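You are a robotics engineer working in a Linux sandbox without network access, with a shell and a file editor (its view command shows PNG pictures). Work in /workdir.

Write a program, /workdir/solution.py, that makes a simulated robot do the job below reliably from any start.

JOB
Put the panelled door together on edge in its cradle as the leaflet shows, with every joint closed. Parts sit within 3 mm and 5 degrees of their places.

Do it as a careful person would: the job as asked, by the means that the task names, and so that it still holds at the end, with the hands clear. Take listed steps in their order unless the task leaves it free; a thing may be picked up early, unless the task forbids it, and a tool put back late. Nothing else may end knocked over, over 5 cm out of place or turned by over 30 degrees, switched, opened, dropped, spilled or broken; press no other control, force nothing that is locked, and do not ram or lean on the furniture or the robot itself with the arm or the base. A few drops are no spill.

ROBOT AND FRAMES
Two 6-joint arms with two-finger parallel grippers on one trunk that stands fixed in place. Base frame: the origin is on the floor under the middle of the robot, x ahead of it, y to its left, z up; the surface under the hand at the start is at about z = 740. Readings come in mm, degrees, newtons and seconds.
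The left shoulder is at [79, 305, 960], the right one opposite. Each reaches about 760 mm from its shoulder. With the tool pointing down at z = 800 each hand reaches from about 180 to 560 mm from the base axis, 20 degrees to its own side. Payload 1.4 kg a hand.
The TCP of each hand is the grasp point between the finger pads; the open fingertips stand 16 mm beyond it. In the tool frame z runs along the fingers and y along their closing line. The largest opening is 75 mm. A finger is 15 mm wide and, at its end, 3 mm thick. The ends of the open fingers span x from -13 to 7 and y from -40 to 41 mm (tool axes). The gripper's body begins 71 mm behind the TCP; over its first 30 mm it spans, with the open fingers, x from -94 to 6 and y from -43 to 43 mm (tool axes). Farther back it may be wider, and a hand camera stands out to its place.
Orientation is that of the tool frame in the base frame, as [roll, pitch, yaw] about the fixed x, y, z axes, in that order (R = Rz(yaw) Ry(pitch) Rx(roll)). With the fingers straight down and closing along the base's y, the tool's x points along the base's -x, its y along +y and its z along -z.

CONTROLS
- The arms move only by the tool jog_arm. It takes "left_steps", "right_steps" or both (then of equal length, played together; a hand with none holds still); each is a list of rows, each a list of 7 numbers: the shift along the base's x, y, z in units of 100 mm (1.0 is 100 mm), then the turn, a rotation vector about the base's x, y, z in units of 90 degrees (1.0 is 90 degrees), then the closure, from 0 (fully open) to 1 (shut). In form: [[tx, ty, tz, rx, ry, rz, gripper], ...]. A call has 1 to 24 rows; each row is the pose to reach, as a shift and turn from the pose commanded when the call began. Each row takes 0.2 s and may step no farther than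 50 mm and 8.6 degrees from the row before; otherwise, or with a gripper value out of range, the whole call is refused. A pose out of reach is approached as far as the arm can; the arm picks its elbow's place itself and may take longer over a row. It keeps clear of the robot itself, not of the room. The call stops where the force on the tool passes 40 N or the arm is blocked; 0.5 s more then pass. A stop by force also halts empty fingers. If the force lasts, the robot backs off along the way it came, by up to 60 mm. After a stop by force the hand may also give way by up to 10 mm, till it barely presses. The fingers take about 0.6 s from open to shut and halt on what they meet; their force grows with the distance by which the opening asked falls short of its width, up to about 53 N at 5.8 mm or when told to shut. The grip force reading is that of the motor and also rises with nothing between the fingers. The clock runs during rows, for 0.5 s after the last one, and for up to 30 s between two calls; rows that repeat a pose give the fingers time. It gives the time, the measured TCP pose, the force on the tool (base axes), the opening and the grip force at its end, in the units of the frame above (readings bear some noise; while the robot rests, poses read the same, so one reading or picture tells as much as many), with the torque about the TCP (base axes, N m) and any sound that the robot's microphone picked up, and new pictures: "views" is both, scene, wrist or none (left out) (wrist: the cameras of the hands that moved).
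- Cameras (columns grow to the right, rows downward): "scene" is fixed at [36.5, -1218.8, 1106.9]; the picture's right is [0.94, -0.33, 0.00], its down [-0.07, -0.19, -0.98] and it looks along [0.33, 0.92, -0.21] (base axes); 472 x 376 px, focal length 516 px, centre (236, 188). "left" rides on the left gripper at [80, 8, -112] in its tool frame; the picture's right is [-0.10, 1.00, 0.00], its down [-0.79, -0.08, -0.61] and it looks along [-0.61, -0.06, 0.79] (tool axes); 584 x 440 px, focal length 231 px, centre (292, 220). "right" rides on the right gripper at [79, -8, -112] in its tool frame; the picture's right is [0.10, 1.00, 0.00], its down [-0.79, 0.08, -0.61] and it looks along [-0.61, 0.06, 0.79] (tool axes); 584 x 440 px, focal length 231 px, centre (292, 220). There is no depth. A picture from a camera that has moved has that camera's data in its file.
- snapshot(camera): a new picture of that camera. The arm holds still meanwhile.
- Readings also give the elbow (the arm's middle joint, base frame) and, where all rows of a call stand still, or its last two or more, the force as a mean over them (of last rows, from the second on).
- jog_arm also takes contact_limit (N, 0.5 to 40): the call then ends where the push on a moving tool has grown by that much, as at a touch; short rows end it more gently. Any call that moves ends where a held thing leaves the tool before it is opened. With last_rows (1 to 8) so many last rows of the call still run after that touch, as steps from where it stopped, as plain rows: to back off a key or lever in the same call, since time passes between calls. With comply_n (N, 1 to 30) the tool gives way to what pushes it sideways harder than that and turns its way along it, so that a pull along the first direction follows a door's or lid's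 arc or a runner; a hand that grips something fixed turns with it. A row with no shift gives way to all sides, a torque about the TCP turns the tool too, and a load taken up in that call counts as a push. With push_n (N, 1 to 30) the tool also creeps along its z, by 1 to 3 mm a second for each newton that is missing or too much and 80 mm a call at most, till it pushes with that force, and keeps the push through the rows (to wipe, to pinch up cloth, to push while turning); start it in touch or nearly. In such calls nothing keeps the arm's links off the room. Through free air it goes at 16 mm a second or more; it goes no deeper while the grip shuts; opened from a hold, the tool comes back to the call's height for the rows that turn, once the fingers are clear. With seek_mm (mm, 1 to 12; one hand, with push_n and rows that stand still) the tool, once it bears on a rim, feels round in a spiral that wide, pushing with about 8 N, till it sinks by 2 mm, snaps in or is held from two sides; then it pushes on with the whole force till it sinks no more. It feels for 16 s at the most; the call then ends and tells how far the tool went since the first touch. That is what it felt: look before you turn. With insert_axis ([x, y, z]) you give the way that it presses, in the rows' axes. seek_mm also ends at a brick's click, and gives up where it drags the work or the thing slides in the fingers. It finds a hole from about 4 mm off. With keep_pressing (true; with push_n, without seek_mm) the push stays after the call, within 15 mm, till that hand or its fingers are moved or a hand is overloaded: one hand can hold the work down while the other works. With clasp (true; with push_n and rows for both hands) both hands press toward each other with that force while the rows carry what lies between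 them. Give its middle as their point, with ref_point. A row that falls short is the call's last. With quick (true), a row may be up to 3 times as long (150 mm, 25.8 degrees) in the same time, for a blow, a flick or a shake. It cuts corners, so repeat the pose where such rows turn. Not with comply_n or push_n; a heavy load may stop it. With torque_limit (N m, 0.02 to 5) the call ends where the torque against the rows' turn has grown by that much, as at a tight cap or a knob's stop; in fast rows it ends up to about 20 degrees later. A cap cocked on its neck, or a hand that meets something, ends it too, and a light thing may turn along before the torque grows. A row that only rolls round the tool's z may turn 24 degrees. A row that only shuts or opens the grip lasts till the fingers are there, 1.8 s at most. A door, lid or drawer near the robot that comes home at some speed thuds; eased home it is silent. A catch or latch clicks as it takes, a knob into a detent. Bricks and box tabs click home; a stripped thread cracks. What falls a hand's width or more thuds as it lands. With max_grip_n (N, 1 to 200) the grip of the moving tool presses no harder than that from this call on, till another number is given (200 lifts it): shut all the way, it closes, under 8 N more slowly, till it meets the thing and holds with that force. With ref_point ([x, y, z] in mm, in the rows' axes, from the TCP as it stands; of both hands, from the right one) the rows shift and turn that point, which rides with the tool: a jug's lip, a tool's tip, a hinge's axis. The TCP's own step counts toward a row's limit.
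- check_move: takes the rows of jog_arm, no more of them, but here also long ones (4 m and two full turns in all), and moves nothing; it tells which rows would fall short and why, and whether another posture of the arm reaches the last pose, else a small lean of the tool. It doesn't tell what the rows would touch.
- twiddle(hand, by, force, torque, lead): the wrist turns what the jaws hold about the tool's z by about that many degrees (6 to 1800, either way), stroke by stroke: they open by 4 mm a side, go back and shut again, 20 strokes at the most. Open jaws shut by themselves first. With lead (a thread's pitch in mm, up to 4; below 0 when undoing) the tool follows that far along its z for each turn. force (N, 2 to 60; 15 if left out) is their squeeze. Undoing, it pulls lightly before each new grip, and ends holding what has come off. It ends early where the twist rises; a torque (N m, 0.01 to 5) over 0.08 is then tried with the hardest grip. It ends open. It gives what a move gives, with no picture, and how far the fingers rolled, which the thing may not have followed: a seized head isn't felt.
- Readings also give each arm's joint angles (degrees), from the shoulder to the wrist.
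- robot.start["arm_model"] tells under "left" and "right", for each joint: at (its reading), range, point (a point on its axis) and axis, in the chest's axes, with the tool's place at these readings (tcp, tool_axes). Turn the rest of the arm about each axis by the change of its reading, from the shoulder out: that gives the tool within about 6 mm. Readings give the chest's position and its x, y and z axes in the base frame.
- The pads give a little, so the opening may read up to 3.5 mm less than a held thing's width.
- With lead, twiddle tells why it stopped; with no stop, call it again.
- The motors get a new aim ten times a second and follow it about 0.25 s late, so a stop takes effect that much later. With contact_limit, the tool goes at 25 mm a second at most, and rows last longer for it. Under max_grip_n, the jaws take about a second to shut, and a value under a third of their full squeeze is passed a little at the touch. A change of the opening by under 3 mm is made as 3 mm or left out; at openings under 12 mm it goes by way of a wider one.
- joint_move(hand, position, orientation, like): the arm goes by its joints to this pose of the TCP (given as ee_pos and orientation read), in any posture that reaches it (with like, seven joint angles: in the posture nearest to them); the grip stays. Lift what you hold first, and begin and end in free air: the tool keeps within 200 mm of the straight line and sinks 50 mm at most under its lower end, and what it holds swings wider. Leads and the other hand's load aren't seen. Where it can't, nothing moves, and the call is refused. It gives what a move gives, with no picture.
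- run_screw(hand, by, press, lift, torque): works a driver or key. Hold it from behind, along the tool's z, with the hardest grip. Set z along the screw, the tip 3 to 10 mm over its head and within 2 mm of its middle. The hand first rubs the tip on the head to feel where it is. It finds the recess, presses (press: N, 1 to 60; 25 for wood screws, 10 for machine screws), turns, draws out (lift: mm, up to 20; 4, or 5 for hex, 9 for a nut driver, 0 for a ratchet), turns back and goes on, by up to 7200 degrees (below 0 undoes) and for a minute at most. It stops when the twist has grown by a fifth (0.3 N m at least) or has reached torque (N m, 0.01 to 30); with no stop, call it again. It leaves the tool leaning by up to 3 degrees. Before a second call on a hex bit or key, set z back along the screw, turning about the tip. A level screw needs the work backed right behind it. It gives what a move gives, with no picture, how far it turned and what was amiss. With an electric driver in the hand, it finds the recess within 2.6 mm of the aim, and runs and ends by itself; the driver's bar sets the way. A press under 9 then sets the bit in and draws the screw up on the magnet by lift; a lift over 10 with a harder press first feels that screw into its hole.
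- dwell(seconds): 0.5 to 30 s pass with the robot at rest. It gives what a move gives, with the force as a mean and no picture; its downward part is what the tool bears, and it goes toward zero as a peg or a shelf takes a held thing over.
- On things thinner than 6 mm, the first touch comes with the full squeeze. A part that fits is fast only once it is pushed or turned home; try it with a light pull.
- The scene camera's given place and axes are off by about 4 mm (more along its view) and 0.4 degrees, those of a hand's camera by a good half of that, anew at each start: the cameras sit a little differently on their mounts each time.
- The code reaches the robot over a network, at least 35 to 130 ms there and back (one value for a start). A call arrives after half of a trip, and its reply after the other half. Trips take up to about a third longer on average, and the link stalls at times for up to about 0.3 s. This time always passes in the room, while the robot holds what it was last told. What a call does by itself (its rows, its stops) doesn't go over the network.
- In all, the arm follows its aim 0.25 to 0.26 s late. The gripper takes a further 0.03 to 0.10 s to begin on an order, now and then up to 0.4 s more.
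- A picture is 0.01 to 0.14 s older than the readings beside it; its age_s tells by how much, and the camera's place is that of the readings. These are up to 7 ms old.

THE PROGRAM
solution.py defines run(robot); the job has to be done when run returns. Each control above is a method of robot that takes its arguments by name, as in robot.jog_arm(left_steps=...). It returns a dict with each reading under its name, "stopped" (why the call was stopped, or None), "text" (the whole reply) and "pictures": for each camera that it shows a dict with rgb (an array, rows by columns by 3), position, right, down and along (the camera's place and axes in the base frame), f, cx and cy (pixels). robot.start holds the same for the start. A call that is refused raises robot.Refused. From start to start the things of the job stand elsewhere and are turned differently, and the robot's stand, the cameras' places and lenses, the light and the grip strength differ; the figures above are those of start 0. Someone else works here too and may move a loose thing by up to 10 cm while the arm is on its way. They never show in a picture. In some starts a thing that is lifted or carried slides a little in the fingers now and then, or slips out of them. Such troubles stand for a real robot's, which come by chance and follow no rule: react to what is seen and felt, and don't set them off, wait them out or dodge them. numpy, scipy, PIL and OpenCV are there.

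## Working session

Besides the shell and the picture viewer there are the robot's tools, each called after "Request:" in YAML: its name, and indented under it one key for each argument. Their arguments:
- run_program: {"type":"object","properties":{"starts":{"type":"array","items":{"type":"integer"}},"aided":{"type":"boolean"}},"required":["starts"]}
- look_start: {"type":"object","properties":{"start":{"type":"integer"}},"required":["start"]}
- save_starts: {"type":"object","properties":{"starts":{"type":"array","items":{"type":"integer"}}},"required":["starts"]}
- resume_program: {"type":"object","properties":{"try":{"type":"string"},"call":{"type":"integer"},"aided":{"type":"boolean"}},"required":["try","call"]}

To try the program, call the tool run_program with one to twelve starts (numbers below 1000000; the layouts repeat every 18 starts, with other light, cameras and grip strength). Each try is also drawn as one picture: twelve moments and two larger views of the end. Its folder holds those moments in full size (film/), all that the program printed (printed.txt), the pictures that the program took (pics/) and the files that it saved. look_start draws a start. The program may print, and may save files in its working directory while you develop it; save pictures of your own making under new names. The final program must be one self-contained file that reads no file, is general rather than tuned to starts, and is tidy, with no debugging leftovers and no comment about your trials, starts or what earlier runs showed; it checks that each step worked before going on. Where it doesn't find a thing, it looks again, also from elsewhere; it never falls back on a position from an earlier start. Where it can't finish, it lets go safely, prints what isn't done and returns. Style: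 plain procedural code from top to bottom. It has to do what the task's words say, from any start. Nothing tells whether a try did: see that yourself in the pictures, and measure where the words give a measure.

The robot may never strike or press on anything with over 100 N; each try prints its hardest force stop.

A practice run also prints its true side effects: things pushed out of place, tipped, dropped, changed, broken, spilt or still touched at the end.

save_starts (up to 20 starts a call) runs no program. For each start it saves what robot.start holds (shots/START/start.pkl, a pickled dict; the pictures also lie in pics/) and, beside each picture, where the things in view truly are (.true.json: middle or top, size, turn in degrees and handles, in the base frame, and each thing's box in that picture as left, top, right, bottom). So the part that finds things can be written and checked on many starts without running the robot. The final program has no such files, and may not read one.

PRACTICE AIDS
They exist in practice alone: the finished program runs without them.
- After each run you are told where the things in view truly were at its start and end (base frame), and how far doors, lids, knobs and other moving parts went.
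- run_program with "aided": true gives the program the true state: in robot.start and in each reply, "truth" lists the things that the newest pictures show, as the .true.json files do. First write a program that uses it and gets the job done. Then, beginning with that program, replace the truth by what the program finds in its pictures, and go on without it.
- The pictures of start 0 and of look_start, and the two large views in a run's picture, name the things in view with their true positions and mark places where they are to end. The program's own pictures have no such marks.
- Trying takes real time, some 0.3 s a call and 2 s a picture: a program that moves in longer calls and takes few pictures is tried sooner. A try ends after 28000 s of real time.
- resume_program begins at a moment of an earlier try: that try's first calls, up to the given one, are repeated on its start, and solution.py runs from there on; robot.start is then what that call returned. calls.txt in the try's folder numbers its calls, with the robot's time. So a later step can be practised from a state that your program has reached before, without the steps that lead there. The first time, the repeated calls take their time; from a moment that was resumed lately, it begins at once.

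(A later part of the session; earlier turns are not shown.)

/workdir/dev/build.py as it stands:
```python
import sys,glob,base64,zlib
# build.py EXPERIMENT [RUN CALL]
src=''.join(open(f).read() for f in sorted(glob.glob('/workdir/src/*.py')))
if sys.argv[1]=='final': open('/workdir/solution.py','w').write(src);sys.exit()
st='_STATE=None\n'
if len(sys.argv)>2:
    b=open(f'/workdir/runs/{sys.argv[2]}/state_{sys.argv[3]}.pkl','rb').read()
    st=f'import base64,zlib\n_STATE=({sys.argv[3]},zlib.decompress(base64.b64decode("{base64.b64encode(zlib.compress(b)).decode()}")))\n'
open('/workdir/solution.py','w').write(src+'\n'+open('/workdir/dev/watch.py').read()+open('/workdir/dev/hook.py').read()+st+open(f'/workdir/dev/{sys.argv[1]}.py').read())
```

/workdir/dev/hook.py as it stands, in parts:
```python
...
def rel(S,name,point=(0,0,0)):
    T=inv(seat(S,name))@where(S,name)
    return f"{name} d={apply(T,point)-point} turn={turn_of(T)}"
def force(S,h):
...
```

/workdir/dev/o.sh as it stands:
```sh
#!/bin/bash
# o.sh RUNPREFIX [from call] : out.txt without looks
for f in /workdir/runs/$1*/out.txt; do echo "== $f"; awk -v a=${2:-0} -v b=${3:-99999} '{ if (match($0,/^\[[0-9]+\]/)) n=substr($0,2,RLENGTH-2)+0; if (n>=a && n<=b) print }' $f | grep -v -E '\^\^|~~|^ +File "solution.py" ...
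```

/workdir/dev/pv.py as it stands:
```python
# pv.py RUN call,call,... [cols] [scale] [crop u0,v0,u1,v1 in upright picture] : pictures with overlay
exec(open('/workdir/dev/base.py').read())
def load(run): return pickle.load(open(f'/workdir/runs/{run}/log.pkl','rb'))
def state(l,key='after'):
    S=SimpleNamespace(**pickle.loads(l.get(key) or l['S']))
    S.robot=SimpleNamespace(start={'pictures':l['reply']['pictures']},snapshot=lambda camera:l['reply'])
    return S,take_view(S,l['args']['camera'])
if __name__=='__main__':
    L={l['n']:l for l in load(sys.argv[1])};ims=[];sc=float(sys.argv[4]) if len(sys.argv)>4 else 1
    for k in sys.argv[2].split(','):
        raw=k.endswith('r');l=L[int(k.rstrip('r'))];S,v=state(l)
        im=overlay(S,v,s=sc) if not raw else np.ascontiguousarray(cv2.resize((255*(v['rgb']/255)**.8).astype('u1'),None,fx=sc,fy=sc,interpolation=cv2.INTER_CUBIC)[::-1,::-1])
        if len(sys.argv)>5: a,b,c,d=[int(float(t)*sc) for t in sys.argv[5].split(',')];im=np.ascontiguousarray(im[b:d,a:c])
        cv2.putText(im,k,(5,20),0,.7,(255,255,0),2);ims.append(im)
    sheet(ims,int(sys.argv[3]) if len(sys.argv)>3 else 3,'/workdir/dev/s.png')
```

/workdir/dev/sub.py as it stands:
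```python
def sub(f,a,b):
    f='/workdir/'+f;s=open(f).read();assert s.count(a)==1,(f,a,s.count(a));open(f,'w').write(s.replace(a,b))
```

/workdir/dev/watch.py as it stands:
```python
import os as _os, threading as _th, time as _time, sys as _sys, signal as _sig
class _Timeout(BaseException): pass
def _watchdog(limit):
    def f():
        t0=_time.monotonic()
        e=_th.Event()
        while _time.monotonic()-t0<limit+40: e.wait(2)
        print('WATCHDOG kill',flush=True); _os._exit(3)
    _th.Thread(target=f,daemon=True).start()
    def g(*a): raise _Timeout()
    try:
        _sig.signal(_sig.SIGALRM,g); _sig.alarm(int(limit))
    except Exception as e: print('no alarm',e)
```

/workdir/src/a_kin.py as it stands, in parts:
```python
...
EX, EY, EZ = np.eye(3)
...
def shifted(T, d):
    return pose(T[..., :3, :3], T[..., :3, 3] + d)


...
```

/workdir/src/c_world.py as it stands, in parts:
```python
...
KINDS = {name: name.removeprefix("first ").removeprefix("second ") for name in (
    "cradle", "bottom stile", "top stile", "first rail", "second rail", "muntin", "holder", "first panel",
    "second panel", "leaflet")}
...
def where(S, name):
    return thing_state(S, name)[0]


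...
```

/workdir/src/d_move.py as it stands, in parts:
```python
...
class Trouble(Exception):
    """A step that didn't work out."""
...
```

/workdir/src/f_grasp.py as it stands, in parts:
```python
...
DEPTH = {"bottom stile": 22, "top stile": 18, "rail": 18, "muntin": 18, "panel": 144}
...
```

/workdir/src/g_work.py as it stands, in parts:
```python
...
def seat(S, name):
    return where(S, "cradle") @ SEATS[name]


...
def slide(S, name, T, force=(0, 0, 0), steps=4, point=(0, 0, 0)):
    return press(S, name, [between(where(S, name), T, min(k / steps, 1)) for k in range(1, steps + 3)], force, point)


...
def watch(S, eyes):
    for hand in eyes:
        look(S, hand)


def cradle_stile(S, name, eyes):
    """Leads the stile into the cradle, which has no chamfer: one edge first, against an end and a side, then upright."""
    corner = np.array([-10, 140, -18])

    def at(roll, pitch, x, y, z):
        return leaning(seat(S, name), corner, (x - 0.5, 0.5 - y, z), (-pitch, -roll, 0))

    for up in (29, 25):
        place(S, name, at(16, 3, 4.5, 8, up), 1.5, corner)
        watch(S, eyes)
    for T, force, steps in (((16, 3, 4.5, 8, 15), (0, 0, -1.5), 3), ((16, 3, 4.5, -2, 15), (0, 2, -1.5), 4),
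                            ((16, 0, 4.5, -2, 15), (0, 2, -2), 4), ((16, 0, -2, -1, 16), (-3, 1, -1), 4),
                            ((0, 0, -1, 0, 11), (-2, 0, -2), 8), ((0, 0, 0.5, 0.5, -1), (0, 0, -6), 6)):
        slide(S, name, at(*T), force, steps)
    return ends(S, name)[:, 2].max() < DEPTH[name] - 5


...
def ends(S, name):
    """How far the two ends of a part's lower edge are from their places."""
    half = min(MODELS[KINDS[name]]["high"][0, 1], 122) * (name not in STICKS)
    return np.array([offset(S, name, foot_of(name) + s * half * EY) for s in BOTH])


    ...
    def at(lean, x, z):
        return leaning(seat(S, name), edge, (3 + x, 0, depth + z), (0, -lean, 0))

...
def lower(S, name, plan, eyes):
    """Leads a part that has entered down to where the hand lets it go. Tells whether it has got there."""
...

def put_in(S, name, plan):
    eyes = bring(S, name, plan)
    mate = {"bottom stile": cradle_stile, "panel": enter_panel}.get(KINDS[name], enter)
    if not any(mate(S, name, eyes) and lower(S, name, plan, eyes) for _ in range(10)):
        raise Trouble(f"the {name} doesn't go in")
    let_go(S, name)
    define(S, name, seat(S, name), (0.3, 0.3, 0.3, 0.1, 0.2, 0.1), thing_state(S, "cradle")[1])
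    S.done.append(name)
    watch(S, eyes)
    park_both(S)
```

Request:
run_program:
  starts: [19,31]

```text
start 19: the program ran to its end; ended at 199 s after 113 calls; force stops 0; side effects: door stile a is still touched; picture: runs/026_start19/film.png
truly, at the start (base frame, mm): ash stile middle [258.0, 57.0, 758.0], turned -84.0 degrees; ash stile middle [418.0, 417.0, 758.0], turned 17.0 degrees; ash rail middle [294.0, -136.0, 750.0], turned -90.0 degrees; ash rail middle [334.0, -365.0, 750.0], turned -79.0 degrees; ash muntin middle [263.0, -231.0, 750.0], turned -115.0 degrees; walnut panel middle [447.0, -241.0, 823.0], turned -67.0 degrees; walnut panel middle [495.0, -221.0, 823.0], turned -67.0 degrees; model drawer middle [339.0, 695.0, 760.0], turned -90.0 degrees; model drawer middle [226.0, 695.0, 760.0], turned -87.0 degrees; model drawer middle [452.0, 695.0, 760.0], turned -93.0 degrees
truly, at the end (base frame, mm): ash stile middle [366.0, 70.0, 788.0], turned -90.0 degrees; ash stile middle [418.0, 417.0, 758.0], turned 17.0 degrees; ash rail middle [294.0, -136.0, 750.0], turned -90.0 degrees; ash rail middle [334.0, -365.0, 750.0], turned -79.0 degrees; ash muntin middle [263.0, -231.0, 750.0], turned -115.0 degrees; walnut panel middle [447.0, -241.0, 823.0], turned -67.0 degrees; walnut panel middle [495.0, -221.0, 823.0], turned -67.0 degrees; leaflet middle [600.0, 85.0, 873.0], turned -86.0 degrees; panel holder middle [471.0, -231.0, 752.0], turned -67.0 degrees
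EXC NoWay("the left hand can't reach there")

start 31: the program ran to its end; ended at 218 s after 126 calls; force stops 0; side effects: door stile a is still touched; picture: runs/026_start31/film.png
truly, at the start (base frame, mm): ash stile middle [306.0, 219.0, 758.0], turned -165.0 degrees; ash stile middle [354.0, 339.0, 758.0], turned -3.0 degrees; ash rail middle [267.0, -245.0, 750.0], turned -100.0 degrees; ash rail middle [258.0, -442.0, 750.0], turned -78.0 degrees; ash muntin middle [275.0, -330.0, 750.0], turned -90.0 degrees; walnut panel middle [425.0, -317.0, 823.0], turned -76.0 degrees; walnut panel middle [476.0, -305.0, 823.0], turned -76.0 degrees; panel holder middle [450.0, -311.0, 752.0], turned -76.0 degrees; leaflet middle [667.0, 31.0, 873.0], turned -94.0 degrees
truly, at the end (base frame, mm): ash stile middle [368.0, -31.0, 797.0], turned 89.0 degrees; ash stile middle [354.0, 339.0, 758.0], turned -3.0 degrees; ash rail middle [267.0, -245.0, 750.0], turned -100.0 degrees; ash rail middle [258.0, -442.0, 750.0], turned -78.0 degrees; ash muntin middle [275.0, -330.0, 750.0], turned -90.0 degrees; walnut panel middle [425.0, -317.0, 823.0], turned -76.0 degrees; walnut panel middle [476.0, -305.0, 823.0], turned -76.0 degrees; panel holder middle [450.0, -311.0, 752.0], turned -76.0 degrees; leaflet middle [667.0, 31.0, 873.0], turned -94.0 degrees
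EXC NoWay("the left hand can't reach there")
```

```bash
cd /workdir; W=150 dev/o.sh 026_start19 40 130 | head -60; W=150 dev/o.sh 026_start31 38 130 | head -24
```

```text
== /workdir/runs/026_start19/out.txt
[41] MARK fetched bottom stile t=81.7 cpu=5 real=34
[47] place bottom stile d=[ 1.83 -6.8  38.97] turn=[ -2.89 -15.81   0.12] F=[-0.65 -0.02  0.88] w=19.8
[48]    watch bottom stile d=[ 2.01 -7.76 38.28] turn=[ -2.88 -15.69   0.13] F=[-0.65 -0.02  0.88] w=19.8
[51] place bottom stile d=[ 3.78 -6.58 34.81] turn=[ -2.96 -15.99   0.04] F=[0.83 0.19 1.  ] w=19.8
[52]    watch bottom stile d=[ 4.03 -7.6  34.57] turn=[ -3.02 -15.96  -0.05] F=[0.83 0.19 1.  ] w=19.8
[53] press [ 0.   0.  -1.5] bottom stile d=[ 0.93 -3.32 24.66] turn=[ -2.2  -15.5    0.01] F=[ 0.8  -0.85  2.57] w=19.8
[54] press [ 0.   2.  -1.5] bottom stile d=[ 0.17 -0.62 21.8 ] turn=[ -2.62 -16.02  -0.29] F=[ 1.85 -7.99  1.09] w=19.8
[55] press [ 0.  2. -2.] bottom stile d=[ 0.53  0.44 21.79] turn=[ -0.99 -14.86   0.09] F=[-4.75  2.85  6.23] w=19.8
[56] press [-3.  1. -1.] bottom stile d=[-0.96  0.46 22.14] turn=[ -0.06 -16.05   0.07] F=[ 3.71 -1.73  7.61] w=19.8
[57] press [-2.  0. -2.] bottom stile d=[-3.41 -1.44 12.25] turn=[-0.62  0.04 -0.04] F=[-3.73  4.19  2.73] w=19.8
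[58] press [ 0.  0. -6.] bottom stile d=[-1.55 -0.62 11.45] turn=[-0.63 -0.07  0.17] F=[-6.3   4.18 12.89] w=19.8
[59] press [ 0.  0. -4.] bottom stile d=[-1.13 -0.67 11.53] turn=[-0.54  0.02  0.17] F=[-7.1   4.11 11.26] w=19.8
[60] press [ -0.  -0. -12.] bottom stile d=[-1.95 -0.28 11.17] turn=[-0.22  0.53  0.08] F=[-5.6  4.  19. ] w=19.8
[61] press [ 0.  0. -2.] bottom stile d=[-1.1  -0.4  11.39] turn=[-0.2   0.38  0.07] F=[-2.79  0.55 12.65] w=19.8
[62] REFIT bottom stile (175, np.float64(0.4777637087257885)) (175, np.float64(0.577557697834404)) [-0.   -0.02  0.15] [-2.09 -0.04  0.14]
[62]    watch bottom stile d=[ 0.14 -3.82 11.27] turn=[-4.38  0.35  0.06] F=[-2.79  0.55 12.65] w=19.8
[63] press [ -0.  -0. -18.] bottom stile d=[-0.86  1.32 10.41] turn=[0.45 0.32 0.19] F=[-0.3 -1.6 23.4] w=19.8
[64] press [ 0.  0. -2.] bottom stile d=[-1.58 -0.1  10.37] turn=[ 0.41  0.24 -0.08] F=[ 2.77 -3.22 11.56] w=19.8
[65] REFIT bottom stile (174, np.float64(0.4770339157049415)) (174, np.float64(0.5767917991435232)) [ 0.   -0.12  1.04] [-3.4  -0.02  0.22]
[65]    watch bottom stile d=[ 0.26 -3.59 11.42] turn=[-4.62 -0.06  0.06] F=[ 2.77 -3.22 11.56] w=19.8
[66] press [ -0.  -0. -24.] bottom stile d=[-1.88  2.51  9.71] turn=[1.42 0.35 0.19] F=[-1.  -0.5 28.4] w=19.8
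[67] press [ 0.  0. -2.] bottom stile d=[-0.73  1.1  10.35] turn=[1.05 0.03 0.13] F=[ 2.56 -5.52 11.42] w=19.8
[68] REFIT bottom stile (174, np.float64(0.48201360671032956)) (174, np.float64(0.6022896733964264)) [ 0.02 -0.18  0.87] [-3.52 -0.03  0.23]
[68]    watch bottom stile d=[ 0.41 -2.31 11.18] turn=[-4.25 -0.18  0.03] F=[ 2.56 -5.52 11.42] w=19.8
[72] place bottom stile d=[ 2.   -1.86 22.12] turn=[ -3.24 -14.08   0.96] F=[ 13.03   4.51 -16.13] w=23.6
[73]    watch bottom stile d=[ 3.49 -2.22 20.4 ] turn=[ -3.19 -14.22   1.02] F=[ 13.03   4.51 -16.13] w=23.6
[77] place bottom stile d=[ 1.56  1.21 28.16] turn=[ -2.09 -14.74   1.01] F=[ 11.25   5.74 -12.31] w=23.8
[78]    watch bottom stile d=[ 3.17  0.   27.9 ] turn=[ -2.24 -14.9    1.07] F=[ 11.25   5.74 -12.31] w=23.8
[79] press [ 0.   0.  -1.5] bottom stile d=[ 2.48  0.85 28.08] turn=[ -2.07 -14.89   1.02] F=[13.16  2.78 -6.75] w=23.7
[80] press [ 0.   2.  -1.5] bottom stile d=[ 1.81  1.45 30.31] turn=[ -2.87 -15.61   0.43] F=[14.94 -4.94 -5.4 ] w=24.1
[81] press [ 0.  2. -2.] bottom stile d=[ 2.51  3.39 30.86] turn=[ -0.16 -15.55   1.25] F=[ 4.33  7.25 -0.14] w=24.0
[82] press [-3.  1. -1.] bottom stile d=[ 2.38  2.96 30.97] turn=[  0.39 -16.32   0.7 ] F=[15.04  0.82  0.13] w=24.4
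[83] press [-2.  0. -2.] bottom stile d=[-4.05  1.84 29.36] turn=[ 2.97 -2.63 -0.77] F=[-1.26  7.49 -0.36] w=19.9
[84] press [ 0.  0. -6.] bottom stile d=[-3.75 -0.73 18.79] turn=[ 2.67 -2.11 -0.66] F=[-2.99  5.41  5.86] w=19.9
[88] place bottom stile d=[ 1.59  1.17 33.47] turn=[ -1.87 -15.18   1.02] F=[11.8   3.02 -9.94] w=23.4
[89] REFIT bottom stile None (185, np.float64(0.5023182948868214)) [  1.     3.88 -15.64] [-2.27  0.63  0.01]
[89]    watch bottom stile d=[ 7.61  3.04 18.64] turn=[ -4.25 -14.71   0.91] F=[11.8   3.02 -9.94] w=23.4
[93] place bottom stile d=[ 5.42  8.81 34.61] turn=[ -1.38 -15.5    1.85] F=[  8.29  12.64 -12.66] w=23.4
[94] REFIT bottom stile None (185, np.float64(0.6076969517803164)) [ 0.34 -0.3   0.72] [-12.43   0.07   1.11]
[94]    watch bottom stile d=[ 6.87  4.79 36.07] turn=[-13.85 -15.66   1.39] F=[  8.29  12.64 -12.66] w=23.4
[95] press [ 0.   0.  -1.5] bottom stile d=[ 5.53  2.25 16.95] turn=[ -3.2  -13.7    0.27] F=[ 3.57 21.15 -8.85] w=22.6
[96] press [ 0.   2.  -1.5] bottom stile d=[ 6.26  3.1  18.87] turn=[ -3.74 -14.69   0.34] F=[14.85 -2.29 -8.89] w=22.9
[97] press [ 0.  2. -2.] bottom stile d=[ 6.85  2.42 14.95] turn=[ -1.59 -13.97   0.25] F=[ 3.04 15.96 -5.81] w=22.3
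[98] press [-3.  1. -1.] bottom stile d=[ 7.01  1.48 15.13] turn=[ -1.41 -14.82   0.23] F=[17.74  2.26 -9.  ] w=22.5
[99] press [-2.  0. -2.] bottom stile d=[ -5.08 -25.85  26.02] turn=[-2.75 -2.04 -1.5 ] F=[-4.89  8.73 -0.61] w=19.8
[100] press [ 0.  0. -6.] bottom stile d=[ -0.65 -34.49  17.13] turn=[-4.58 -3.18 -1.53] F=[ 1.77 -7.99  9.88] w=19.8
[104] place bottom stile d=[  3.57 -11.34  45.65] turn=[ -3.55 -16.7   -0.43] F=[-0.86  0.22  0.24] w=19.8
[105] REFIT bottom stile None (173, np.float64(0.6442314326087544)) [-1.13 -2.63  4.53] [-4.86 -0.5  -0.86]
[105]    watch bottom stile d=[  1.24 -18.02  50.27] turn=[ -8.54 -17.13  -1.9 ] F=[-0.86  0.22  0.24] w=19.8
[108] place bottom stile d=[ 2.25 -8.36 34.56] turn=[ -3.24 -15.99  -0.13] F=[-3.07  3.37 -0.95] w=19.8
[109]    watch bottom stile d=[  2.88 -10.68  34.51] turn=[ -2.88 -16.17  -0.04] F=[-3.07  3.37 -0.95] w=19.8
[110] press [ 0.   0.  -1.5] bottom stile d=[ 3.45 -9.77 26.49] turn=[ -3.11 -16.39  -0.06] F=[-0.88 -1.52  1.61] w=19.8
[111] press [ 0.   2.  -1.5] bottom stile d=[-0.3   6.34 23.36] turn=[ -2.08 -15.3    0.06] F=[ 3.01 -9.45 -0.3 ] w=19.8
[112] press [ 0.  2. -2.] bottom stile d=[ 0.91  7.76 22.39] turn=[  0.49 -14.6    0.49] F=[-5.3   6.35  2.25] w=19.8
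[113] press [-3.  1. -1.] bottom stile d=[-0.67  7.97 22.61] turn=[  1.38 -16.37   0.38] F=[ 7.83 -5.11  0.25] w=19.8
[113] Traceback (most recent call last):
    try: f(S)
    put_in(S,name,plan);_mark(S,'done '+name)
  File "solution.py", line 1528, in put_in
== /workdir/runs/026_start31/out.txt
[56] MARK survey t=93.8 cpu=5 real=47
[69] MARK sorted t=121.2 cpu=8 real=60
[69] plan bottom stile ll c0.6 p0,10 dir82/0 h0.0
[77] plan bottom stile ll c0.6 p0,10 dir88/0 h0.0
[84] hold bottom stile left F=[-0.81 -0.37  3.58] w=19.8
[86] MARK fetched bottom stile t=152.7 cpu=10 real=73
[92] place bottom stile d=[ 3.   -7.71 39.17] turn=[ -3.22 -16.27   0.13] F=[-0.07 -0.83  1.02] w=19.8
[93]    watch bottom stile d=[ 2.85 -8.44 38.63] turn=[ -3.09 -16.17   0.06] F=[-0.07 -0.83  1.02] w=19.8
[95] place bottom stile d=[ 2.77 -7.83 36.  ] turn=[ -3.16 -16.18   0.13] F=[-0.33 -0.03  1.15] w=19.8
[96]    watch bottom stile d=[ 3.1  -8.63 35.66] turn=[ -3.02 -16.18   0.06] F=[-0.33 -0.03  1.15] w=19.8
[97] press [ 0.   0.  -1.5] bottom stile d=[-0.33 -5.15 24.43] turn=[ -2.58 -15.42  -0.15] F=[-0.97 -1.69  3.48] w=19.8
[98] press [ 0.   2.  -1.5] bottom stile d=[ 0.58 -4.42 22.94] turn=[ -3.59 -16.16  -0.42] F=[ 1.98 -9.93  1.61] w=19.8
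[99] press [ 0.  2. -2.] bottom stile d=[-0.07 -3.56 22.68] turn=[ -1.67 -14.83  -0.27] F=[-5.2   4.71  4.62] w=19.8
[100] press [-3.  1. -1.] bottom stile d=[-1.55 -4.14 22.39] turn=[ -1.16 -15.88  -0.24] F=[ 3.8  -4.29  6.95] w=19.8
[101] press [-2.  0. -2.] bottom stile d=[-3.97 -5.6  15.1 ] turn=[-1.5   0.11 -0.25] F=[-4.43  7.04  2.81] w=19.8
[102] press [ 0.  0. -6.] bottom stile d=[-0.88 -4.04 12.24] turn=[-1.29  0.15  0.06] F=[-7.21  6.67 10.54] w=19.8
[103] press [ 0.  0. -4.] bottom stile d=[-0.87 -3.8  12.11] turn=[-1.19  0.18  0.06] F=[-3.44  2.32 10.91] w=19.8
[104] press [ -0.  -0. -12.] bottom stile d=[-0.8  -3.51 11.71] turn=[-1.09  0.17  0.02] F=[-4.2  4.4 18.3] w=19.8
[105] press [ 0.  0. -2.] bottom stile d=[-0.51 -3.51 11.78] turn=[-1.05  0.12  0.03] F=[-4.35  2.69 10.27] w=19.8
[106] REFIT bottom stile (174, np.float64(0.46144641221528343)) (210, np.float64(0.5603884109482212)) [-0.08 -0.01 -0.11] [-2.06  0.09  0.14]
[106]    watch bottom stile d=[ 0.28 -6.28 11.65] turn=[-4.89 -0.05  0.08] F=[-4.35  2.69 10.27] w=19.8
[107] press [ -0.  -0. -18.] bottom stile d=[-0.2  -1.62 10.96] turn=[-0.15  0.    0.14] F=[ 0.7 -3.4 22.6] w=19.8
[108] press [ 0.  0. -2.] bottom stile d=[ 0.02 -1.86 10.47] turn=[-0.08 -0.15  0.03] F=[ 1.64 -3.17 10.68] w=19.8
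```

```bash
cd /workdir; cat > /tmp/e.py <<'EOF'
exec(open('dev/sub.py').read())
sub('src/g_work.py','''    for T, force, steps in (((16, 3, 4.5, 8, 15), (0, 0, -1.5), 3), ((16, 3, 4.5, -2, 15), (0, 2, -1.5), 4),
                            ((16, 0, 4.5, -2, 15), (0, 2, -2), 4), ((16, 0, -2, -1, 16), (-3, 1, -1), 4),
                            ((0, 0, -1, 0, 11), (-2, 0, -2), 8), ((0, 0, 0.5, 0.5, -1), (0, 0, -6), 6)):
        slide(S, name, at(*T), force, steps)
''','''    for T, force, steps in (((16, 3, 4, 8, 15), (0, 0, -1), 3), ((16, 3, 2, -2, 15.5), (0, 6, -0.5), 4),
                            ((16, -0.5, 2, -2, 15.5), (0, 5, -2), 4), ((16, 0, -2, -1, 15.5), (-2, 3, -2), 3),
                            ((0, 0, -1, 0, 11), (-2, 1, -2), 8), ((0, 0, 0.5, 0.5, -1), (0, 0, -6), 6)):
        slide(S, name, at(*T), force, steps, corner * EZ)
    watch(S, eyes)
''')
sub('src/g_work.py','''    if not any(mate(S, name, eyes) and lower(S, name, plan, eyes) for _ in range(10)):
        raise Trouble(f"the {name} doesn't go in")
''','''    for _ in range(10):
        if mate(S, name, eyes) and lower(S, name, plan, eyes):
            break
        draw_out(S, name, eyes)
    else:
        raise Trouble(f"the {name} doesn't go in")
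''')
sub('src/g_work.py','''def put_in(''','''def draw_out(S, name, eyes):
    """Lifts a part straight out of its seat."""
    for pull in (0, 3, 6):
        up = DEPTH[KINDS[name]] + 8 - ends(S, name)[:, 2].min()
        if up > 5:
            slide(S, name, shifted(where(S, name), up * EZ), pull * EZ, int(up / 8) + 2)
            watch(S, eyes[:pull])


def put_in(''')
EOF
python3 /tmp/e.py; python3 dev/build.py ex10 026_start31 86
```

```text
(no output)
```

Request:
resume_program:
  try: "026_start31"
  call: 86

```text
start 31: the program ran to its end; ended at 875 s after 487 calls; force stops 0; side effects: none; picture: runs/027_start31/film.png
truly, at the start (base frame, mm): ash stile middle [306.0, 219.0, 758.0], turned -165.0 degrees; ash stile middle [354.0, 339.0, 758.0], turned -3.0 degrees; ash rail middle [267.0, -245.0, 750.0], turned -100.0 degrees; ash rail middle [258.0, -442.0, 750.0], turned -78.0 degrees; ash muntin middle [275.0, -330.0, 750.0], turned -90.0 degrees; walnut panel middle [425.0, -317.0, 823.0], turned -76.0 degrees; walnut panel middle [476.0, -305.0, 823.0], turned -76.0 degrees; panel holder middle [450.0, -311.0, 752.0], turned -76.0 degrees; leaflet middle [667.0, 31.0, 873.0], turned -94.0 degrees
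truly, at the end (base frame, mm): ash stile middle [370.0, -30.0, 770.0], turned 90.0 degrees; ash stile middle [370.0, -30.0, 944.0], turned -90.0 degrees; ash rail middle [370.0, 92.0, 857.0], turned -90.0 degrees; ash muntin middle [296.0, -44.0, 780.0], turned -180.0 degrees; walnut panel middle [370.0, 28.0, 856.0], turned 90.0 degrees; walnut panel middle [370.0, -90.0, 856.0], turned 90.0 degrees; model drawer middle [339.0, 595.0, 760.0], turned -90.0 degrees; model drawer middle [452.0, 596.0, 760.0], turned -93.0 degrees; panel holder middle [450.0, -312.0, 752.0], turned -76.0 degrees
```

View /workdir/runs/027_start31/film.png

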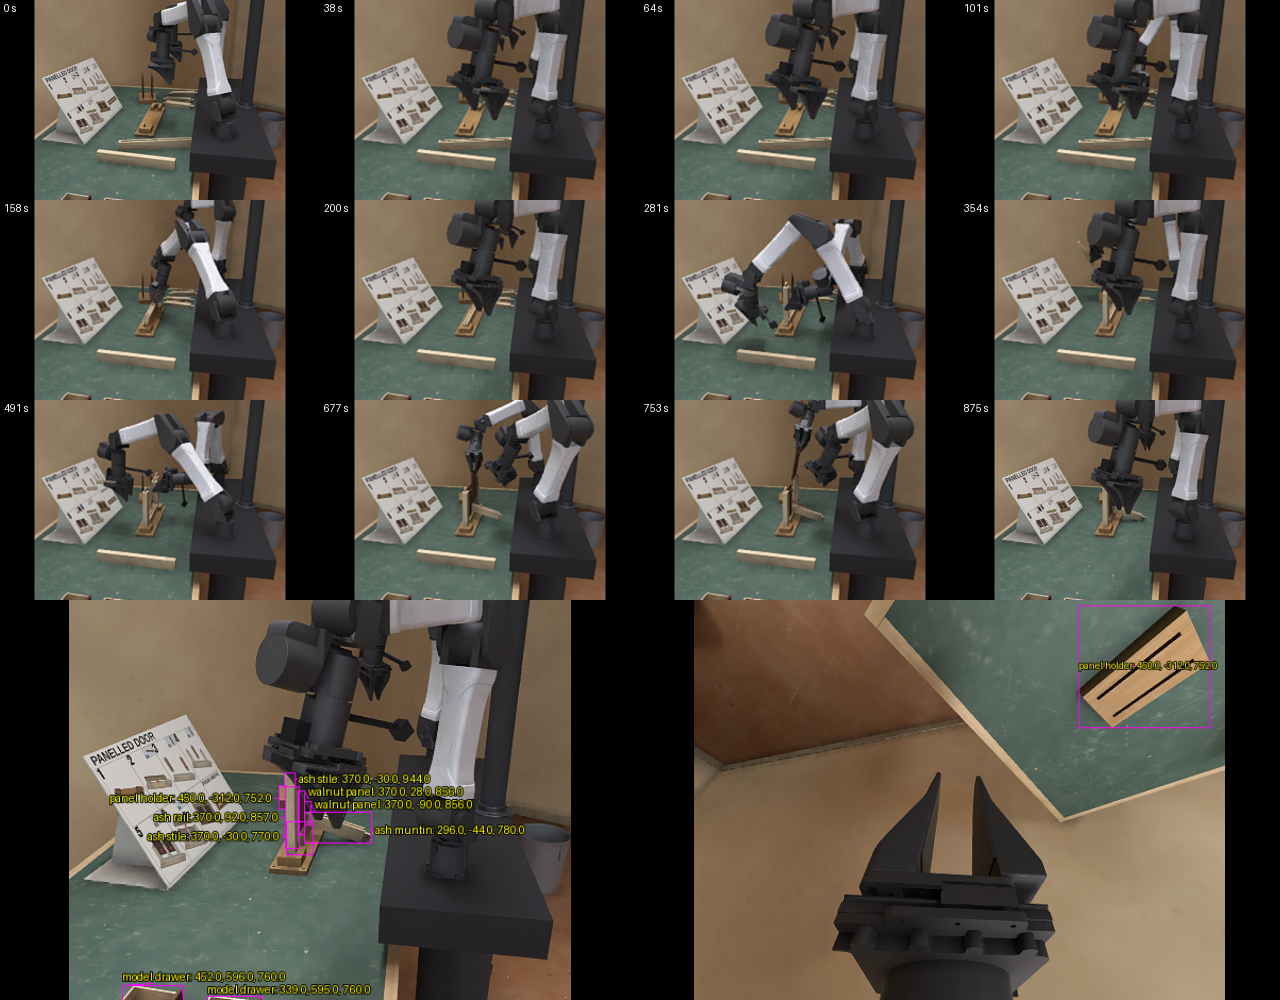

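```bash
cd /workdir; W=150 dev/o.sh 027_start31 | grep -E 'MARK|plan|REFIT|STOP|hold'
```

```text
[114] MARK done bottom stile t=199.7 cpu=1 real=31
[114] plan first rail rr c1.2 p0,-17 dir-1/75 h0.0
[125] hold first rail right F=[ 1.34  1.43 -0.12] w=35.6
[127] MARK fetched first rail t=217.0 cpu=2 real=41
[131] REFIT first rail None (121, np.float64(0.52319151939392)) [-3.03  0.05  0.9 ] [-0.05 -1.52  0.8 ]
[193] REFIT first rail None (98, np.float64(0.4284209956807195)) [ 2.12 -0.84 -0.77] [ 0.2   0.2  -0.19]
[207] MARK done first rail t=327.7 cpu=11 real=114
[209] plan second rail rl c6.7 p-0,25 dir-1/55 h0.0
[218] hold second rail right F=[-0.29  0.97  2.32] w=35.6
[220] MARK fetched second rail t=348.1 cpu=13 real=124
[226] REFIT second rail None (33, np.float64(0.4726305425114105)) [-4.05  0.99 -4.24] [ 0.07 -2.18  0.69]
[234] hold second rail left F=[0.   0.05 2.99] w=35.6
[239] MARK handed t=388.8 cpu=15 real=151
[241] REFIT second rail (86, np.float64(0.47862522666000595)) (86, np.float64(0.5789506934778266)) [ 1.52 -0.04 -0.79] [0.14 2.43 0.15]
[269] MARK done second rail t=444.1 cpu=19 real=189
[269] plan muntin rr c0.8 p0,-17 dir-1/75 h0.0
[282] hold muntin right F=[-2.2   3.05 12.74] w=31.3
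[284] MARK fetched muntin t=470.4 cpu=19 real=203
[316] MARK done muntin t=538.1 cpu=24 real=242
[316] plan first panel rr c4.1 p40,66 dir89/40 h24.0
[324] hold first panel right F=[0.8  1.11 3.09] w=5.6
[326] MARK fetched first panel t=552.0 cpu=26 real=249
[375] MARK done first panel t=615.6 cpu=31 real=292
[375] plan second panel rr c0.3 p0,52 dir89/40 h0.0
[385] hold second panel right F=[-0.93  0.33  2.  ] w=10.5
[387] MARK fetched second panel t=632.0 cpu=32 real=298
[446] REFIT second panel (107, np.float64(0.4429677247229876)) (72, np.float64(0.6435452037968636)) [-0.09  2.73 -2.88] [ 1.39  0.03 -0.19]
[455] REFIT second panel (20, np.float64(0.3351378159423015)) (21, np.float64(0.6105992477125458)) [-0.31  2.36 24.01] [-0.45  0.15  0.14]
[491] REFIT second panel None (192, np.float64(0.333865522476163)) [  0.28  -1.66 -16.24] [-3.88 -0.01  0.03]
[525] MARK done second panel t=800.4 cpu=49 real=437
[525] plan top stile ll c1.2 p0,3 dir-91/25 h0.0
[534] hold top stile left F=[-4.   -0.09  2.71] w=19.8
[536] MARK fetched top stile t=814.9 cpu=49 real=443
[573] MARK done top stile t=875.1 cpu=53 real=489
[573] MARK end t=875.1 cpu=53 real=489
```

```bash
cd /workdir; sed -i 's/return f"{name} d={apply(T,point)-point} turn={turn_of(T)}"/return "d=%.1f %.1f %.1f t=%.1f %.1f %.1f"%(*(apply(T,point)-point),*turn_of(T))/; s/return f"F={np.array(r.get(h+._mean force.) or r\[h+._force.\])} w={r\[h+._width.\]}"/return "F=%.0f %.0f %.0f w=%.1f"%(*(r.get(h+"_mean force") or r[h+"_force"]),r[h+"_width"])/' dev/hook.py; grep -n 'F=%\|d=%' dev/hook.py; cat > dev/c.py <<'EOF'
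import sys,re
for l in sys.stdin:
    l=re.sub(r'-?\d+\.\d+',lambda m:'%.1f'%float(m.group()),l.rstrip());l=re.sub(r'(first|second|bottom|top) (rail|stile|panel) d=|muntin d=','d=',l)
    print(re.sub(r' +',' ',l).replace('[ ','[').replace(' ]',']').replace('turn=','t=').replace('np.float64',''))
EOF
dev/o.sh 027_start31 86 114 | python3 dev/c.py;  dev/o.sh 027_start31 284 345 | python3 dev/c.py
```

```text
56:    return "d=%.1f %.1f %.1f t=%.1f %.1f %.1f"%(*(apply(T,point)-point),*turn_of(T))
59:    return "F=%.0f %.0f %.0f w=%.1f"%(*(r.get(h+"_mean force") or r[h+"_force"]),r[h+"_width"])
== /workdir/runs/027_start31/out.txt
[91] place d=[2.5 -7.8 40.4] t=[-3.1 -16.2 0.0] F=[-1.3 0.5 0.3] w=19.8
[92] watch d=[2.6 -8.4 39.9] t=[-3.0 -16.2 -0.] F=[-1.3 0.5 0.3] w=19.8
[93] place d=[1.7 -6.6 34.6] t=[-2.6 -15.8 -0.2] F=[-1.2 0.5 0.8] w=19.8
[94] watch d=[1.8 -7.2 34.4] t=[-2.5 -15.7 -0.3] F=[-1.2 0.5 0.8] w=19.8
[95] press [0. 0. -1.] d=[0.1 -4.9 23.5] t=[-2.4 -15.4 -0.2] F=[0.6 -2.2 2.6] w=19.8
[96] press [0. 6. -0.5] d=[0.7 2.9 24.6] t=[-2.7 -16.0 0.1] F=[2.3 -12.0 1.0] w=19.8
[97] press [0. 5. -2.] d=[2.0 4.0 20.0] t=[-0.1 -15.3 0.2] F=[-4.0 2.0 2.5] w=19.8
[98] press [-2. 3. -2.] d=[-0.7 2.2 19.8] t=[0.0 -15.5 -0.2] F=[5.1 -5.1 2.6] w=19.8
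[99] press [-2. 1. -2.] d=[-3.2 1.1 6.6] t=[0.4 0.1 -0.1] F=[-3.9 5.7 -0.2] w=19.8
[100] press [0. 0. -6.] d=[-1.2 0.9 1.0] t=[0.2 0.1 -0.0] F=[-4.8 4.2 6.8] w=19.8
[101] watch d=[0.1 -0.0 1.0] t=[-0.4 -0.1 0.1] F=[-4.8 4.2 6.8] w=19.8
[102] press [0. 0. -4.] d=[-0.4 0.5 0.8] t=[-0.1 0.3 -0.0] F=[-7.0 7.8 4.1] w=19.8
[103] press [-0. -0. -12.] d=[-0.9 1.0 0.4] t=[0.2 0.6 0.0] F=[-2.8 3. 12.4] w=19.8
[104] press [0. 0. -2.] d=[-0.4 0.6 0.7] t=[0.1 0.4 0.0] F=[3.9 -5.0 4.4] w=19.8
[105] watch d=[0.4 -0.5 0.9] t=[-0.3 0.3 0.0] F=[3.9 -5.0 4.4] w=19.8
[106] press [-0. -0. -18.] d=[-1.7 0.5 -0.2] t=[-0.2 0.4 -0.0] F=[0.6 -0.6 16.9] w=19.8
[107] press [0. 0. -2.] d=[-1.0 0.5 0.1] t=[-0.0 0.2 -0.1] F=[-6.0 6.9 3.0] w=19.8
[108] watch d=[0.5 -1.0 0.8] t=[-0.3 -0.0 0.0] F=[-6.0 6.9 3.0] w=19.8
[112] watch
[114] MARK done bottom stile t=199.7 cpu=1 real=31
[114] plan first rail rr c1.2 p0,-17 dir-1/75 h0.0
== /workdir/runs/027_start31/out.txt
[284] MARK fetched muntin t=470.4 cpu=19 real=203
[294] place d=[-1.8 -2.4 23.2] t=[-0.5 0.3 0.4] F=[0.2 -0.9 -3.9] w=31.0
[296] watch d=[-1.2 -2.4 22.8] t=[-0.6 0.5 0.6] F=[0.2 -0.9 -3.9] w=31.0
[298] place d=[0.0 -0.9 21.0] t=[-0.0 -0.1 -0.2] F=[0.8 -1.4 -2.9] w=31.0
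[299] press [0. 0. 0.] d=[-0.4 1.4 11.8] t=[0.3 0.1 0.1] F=[-0.7 -2.6 2.4] w=31.0
[300] press [-0. -0. -8.] d=[-11.0 -23.2 -6.5] t=[-7.4 3.2 0.7] F=[1.1 -0.9 0.6] w=31.0
[302] watch d=[-10.4 -24.1 -6.8] t=[-7.7 3.3 0.6] F=[1.1 -0.9 0.6] w=31.0
[303] press [0. 0. -4.] d=[-7.1 -13.1 -15.9] t=[-3.7 1.9 0.3] F=[-0.6 -2.2 3.6] w=31.0
[304] press [-0. -0. -12.] d=[-7.4 -11.9 -16.4] t=[-3.6 2.0 0.4] F=[-0.5 -0.8 2.5] w=31.0
[305] press [0. 0. -2.] d=[-5.2 -8.7 -10.3] t=[-2.4 1.2 0.1] F=[0.2 -0.7 -3.4] w=31.0
[307] watch d=[-4.6 -8.9 -10.5] t=[-2.5 1.3 0.1] F=[0.2 -0.7 -3.4] w=31.0
[312] watch
[316] MARK done muntin t=538.1 cpu=24 real=242
[316] plan first panel rr c4.1 p40,66 dir89/40 h24.0
[324] hold first panel right F=[0.8 1.1 3.1] w=5.6
[326] MARK fetched first panel t=552.0 cpu=26 real=249
[335] place d=[2.3 -2.0 167.6] t=[-0.5 -10.5 0.0] F=[3.5 4.3 2.4] w=5.3
[337] watch d=[1.9 -3.1 168.0] t=[-0.6 -10.7 0.2] F=[3.5 4.3 2.4] w=5.3
[341] place d=[3.5 -0.1 166.7] t=[0.1 -11.0 -0.2] F=[0.9 1.4 -1.8] w=5.3
[343] watch d=[2.1 1.1 166.3] t=[0.2 -10.8 -0.3] F=[0.9 1.4 -1.8] w=5.3
[345] place d=[3.8 1.2 148.8] t=[0.3 -11.1 0.2] F=[-3.1 -2.1 -4.8] w=5.3
```

```bash
cd /workdir; LOOK=1 dev/o.sh 027_start31 269 312 | grep look | cut -c1-150; sed -i 's/^    L={l\[.n.\]:l for l in load(sys.argv\[1\])}/    L={l["n"]:l for l in load(sys.argv[1])}/' dev/pv.py; python3 dev/pv.py 027_start31 278,284,295,296,301,302 3 1
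```

```text
[272] look right botile:76/0.69 cradle:130/0.76 secail:87/0.49 muntin:97/0.91 
[277] look right botile:64/0.56 cradle:146/0.77 secail:79/0.46 muntin:115/0.94 
[284] look right botile:64/0.59 cradle:163/0.78 secail:76/0.49 muntin:97/0.75 
[288] look right botile:134/0.74 secnel:63/0.32 firail:241/0.47 secail:232/0.50 muntin:97/0.35 
[290] look left botile:97/0.62 holder:46/0.80 secnel:74/0.40 cradle:83/0.51 topile:3/0.48 firail:111/0.51 LOST muntin
[295] look right secnel:4/0.59 firail:257/0.48 secail:227/0.56 muntin:99/0.37 
[296] look left botile:67/0.64 holder:44/0.72 secnel:73/0.45 cradle:70/0.46 topile:2/0.59 firail:102/0.47 LOST muntin
[301] look right botile:235/0.49 secnel:59/0.33 firail:213/0.45 secail:248/0.53 LOST cradle,muntin
[302] look left botile:59/0.56 holder:47/0.78 firnel:26/0.24 secnel:75/0.46 cradle:66/0.67 topile:1/0.60 firail:108/0.38 LOST muntin
[306] look right secnel:31/0.30 firail:222/0.45 secail:255/0.59 LOST bottom stile,cradle,muntin
[307] look left botile:40/0.57 holder:48/0.81 firnel:29/0.25 secnel:73/0.47 cradle:61/0.59 firail:90/0.52 LOST muntin
[311] look right secnel:99/0.48 firail:191/0.48 secail:235/0.55 LOST bottom stile,first panel,cradle,muntin
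[312] look left botile:31/0.56 holder:45/0.81 secnel:72/0.49 cradle:90/0.72 topile:1/0.22 firail:90/0.50 LOST first panel,muntinTraceback (most recent call last):
  File "/workdir/dev/pv.py", line 11, in <module>
    raw=k.endswith('r');l=L[int(k.rstrip('r'))];S,v=state(l)
                                                    ~~~~~^^^
  File "/workdir/dev/pv.py", line 7, in state
    return S,take_view(S,l['args']['camera'])
                         ~~~~~~~~~^^^^^^^^^^
KeyError: 'camera'
```

View /workdir/dev/s.png

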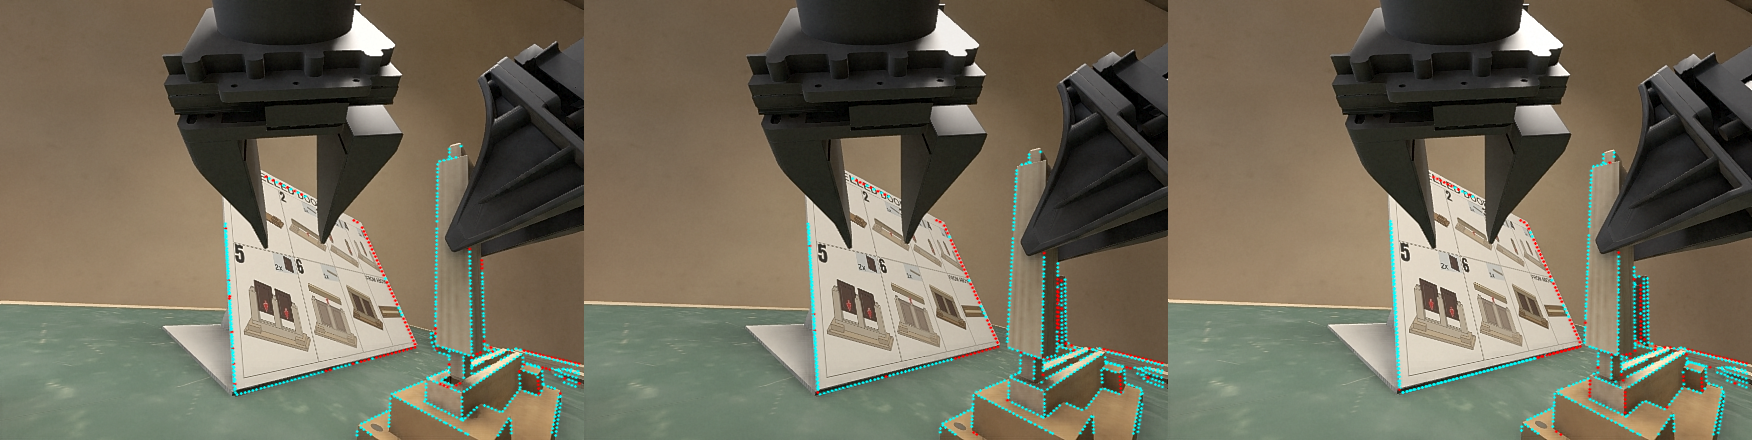

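```bash
cd /workdir; python3 dev/pv.py 027_start31 277,284,288,290,296,301 3 1
```

```text
(no output)
```

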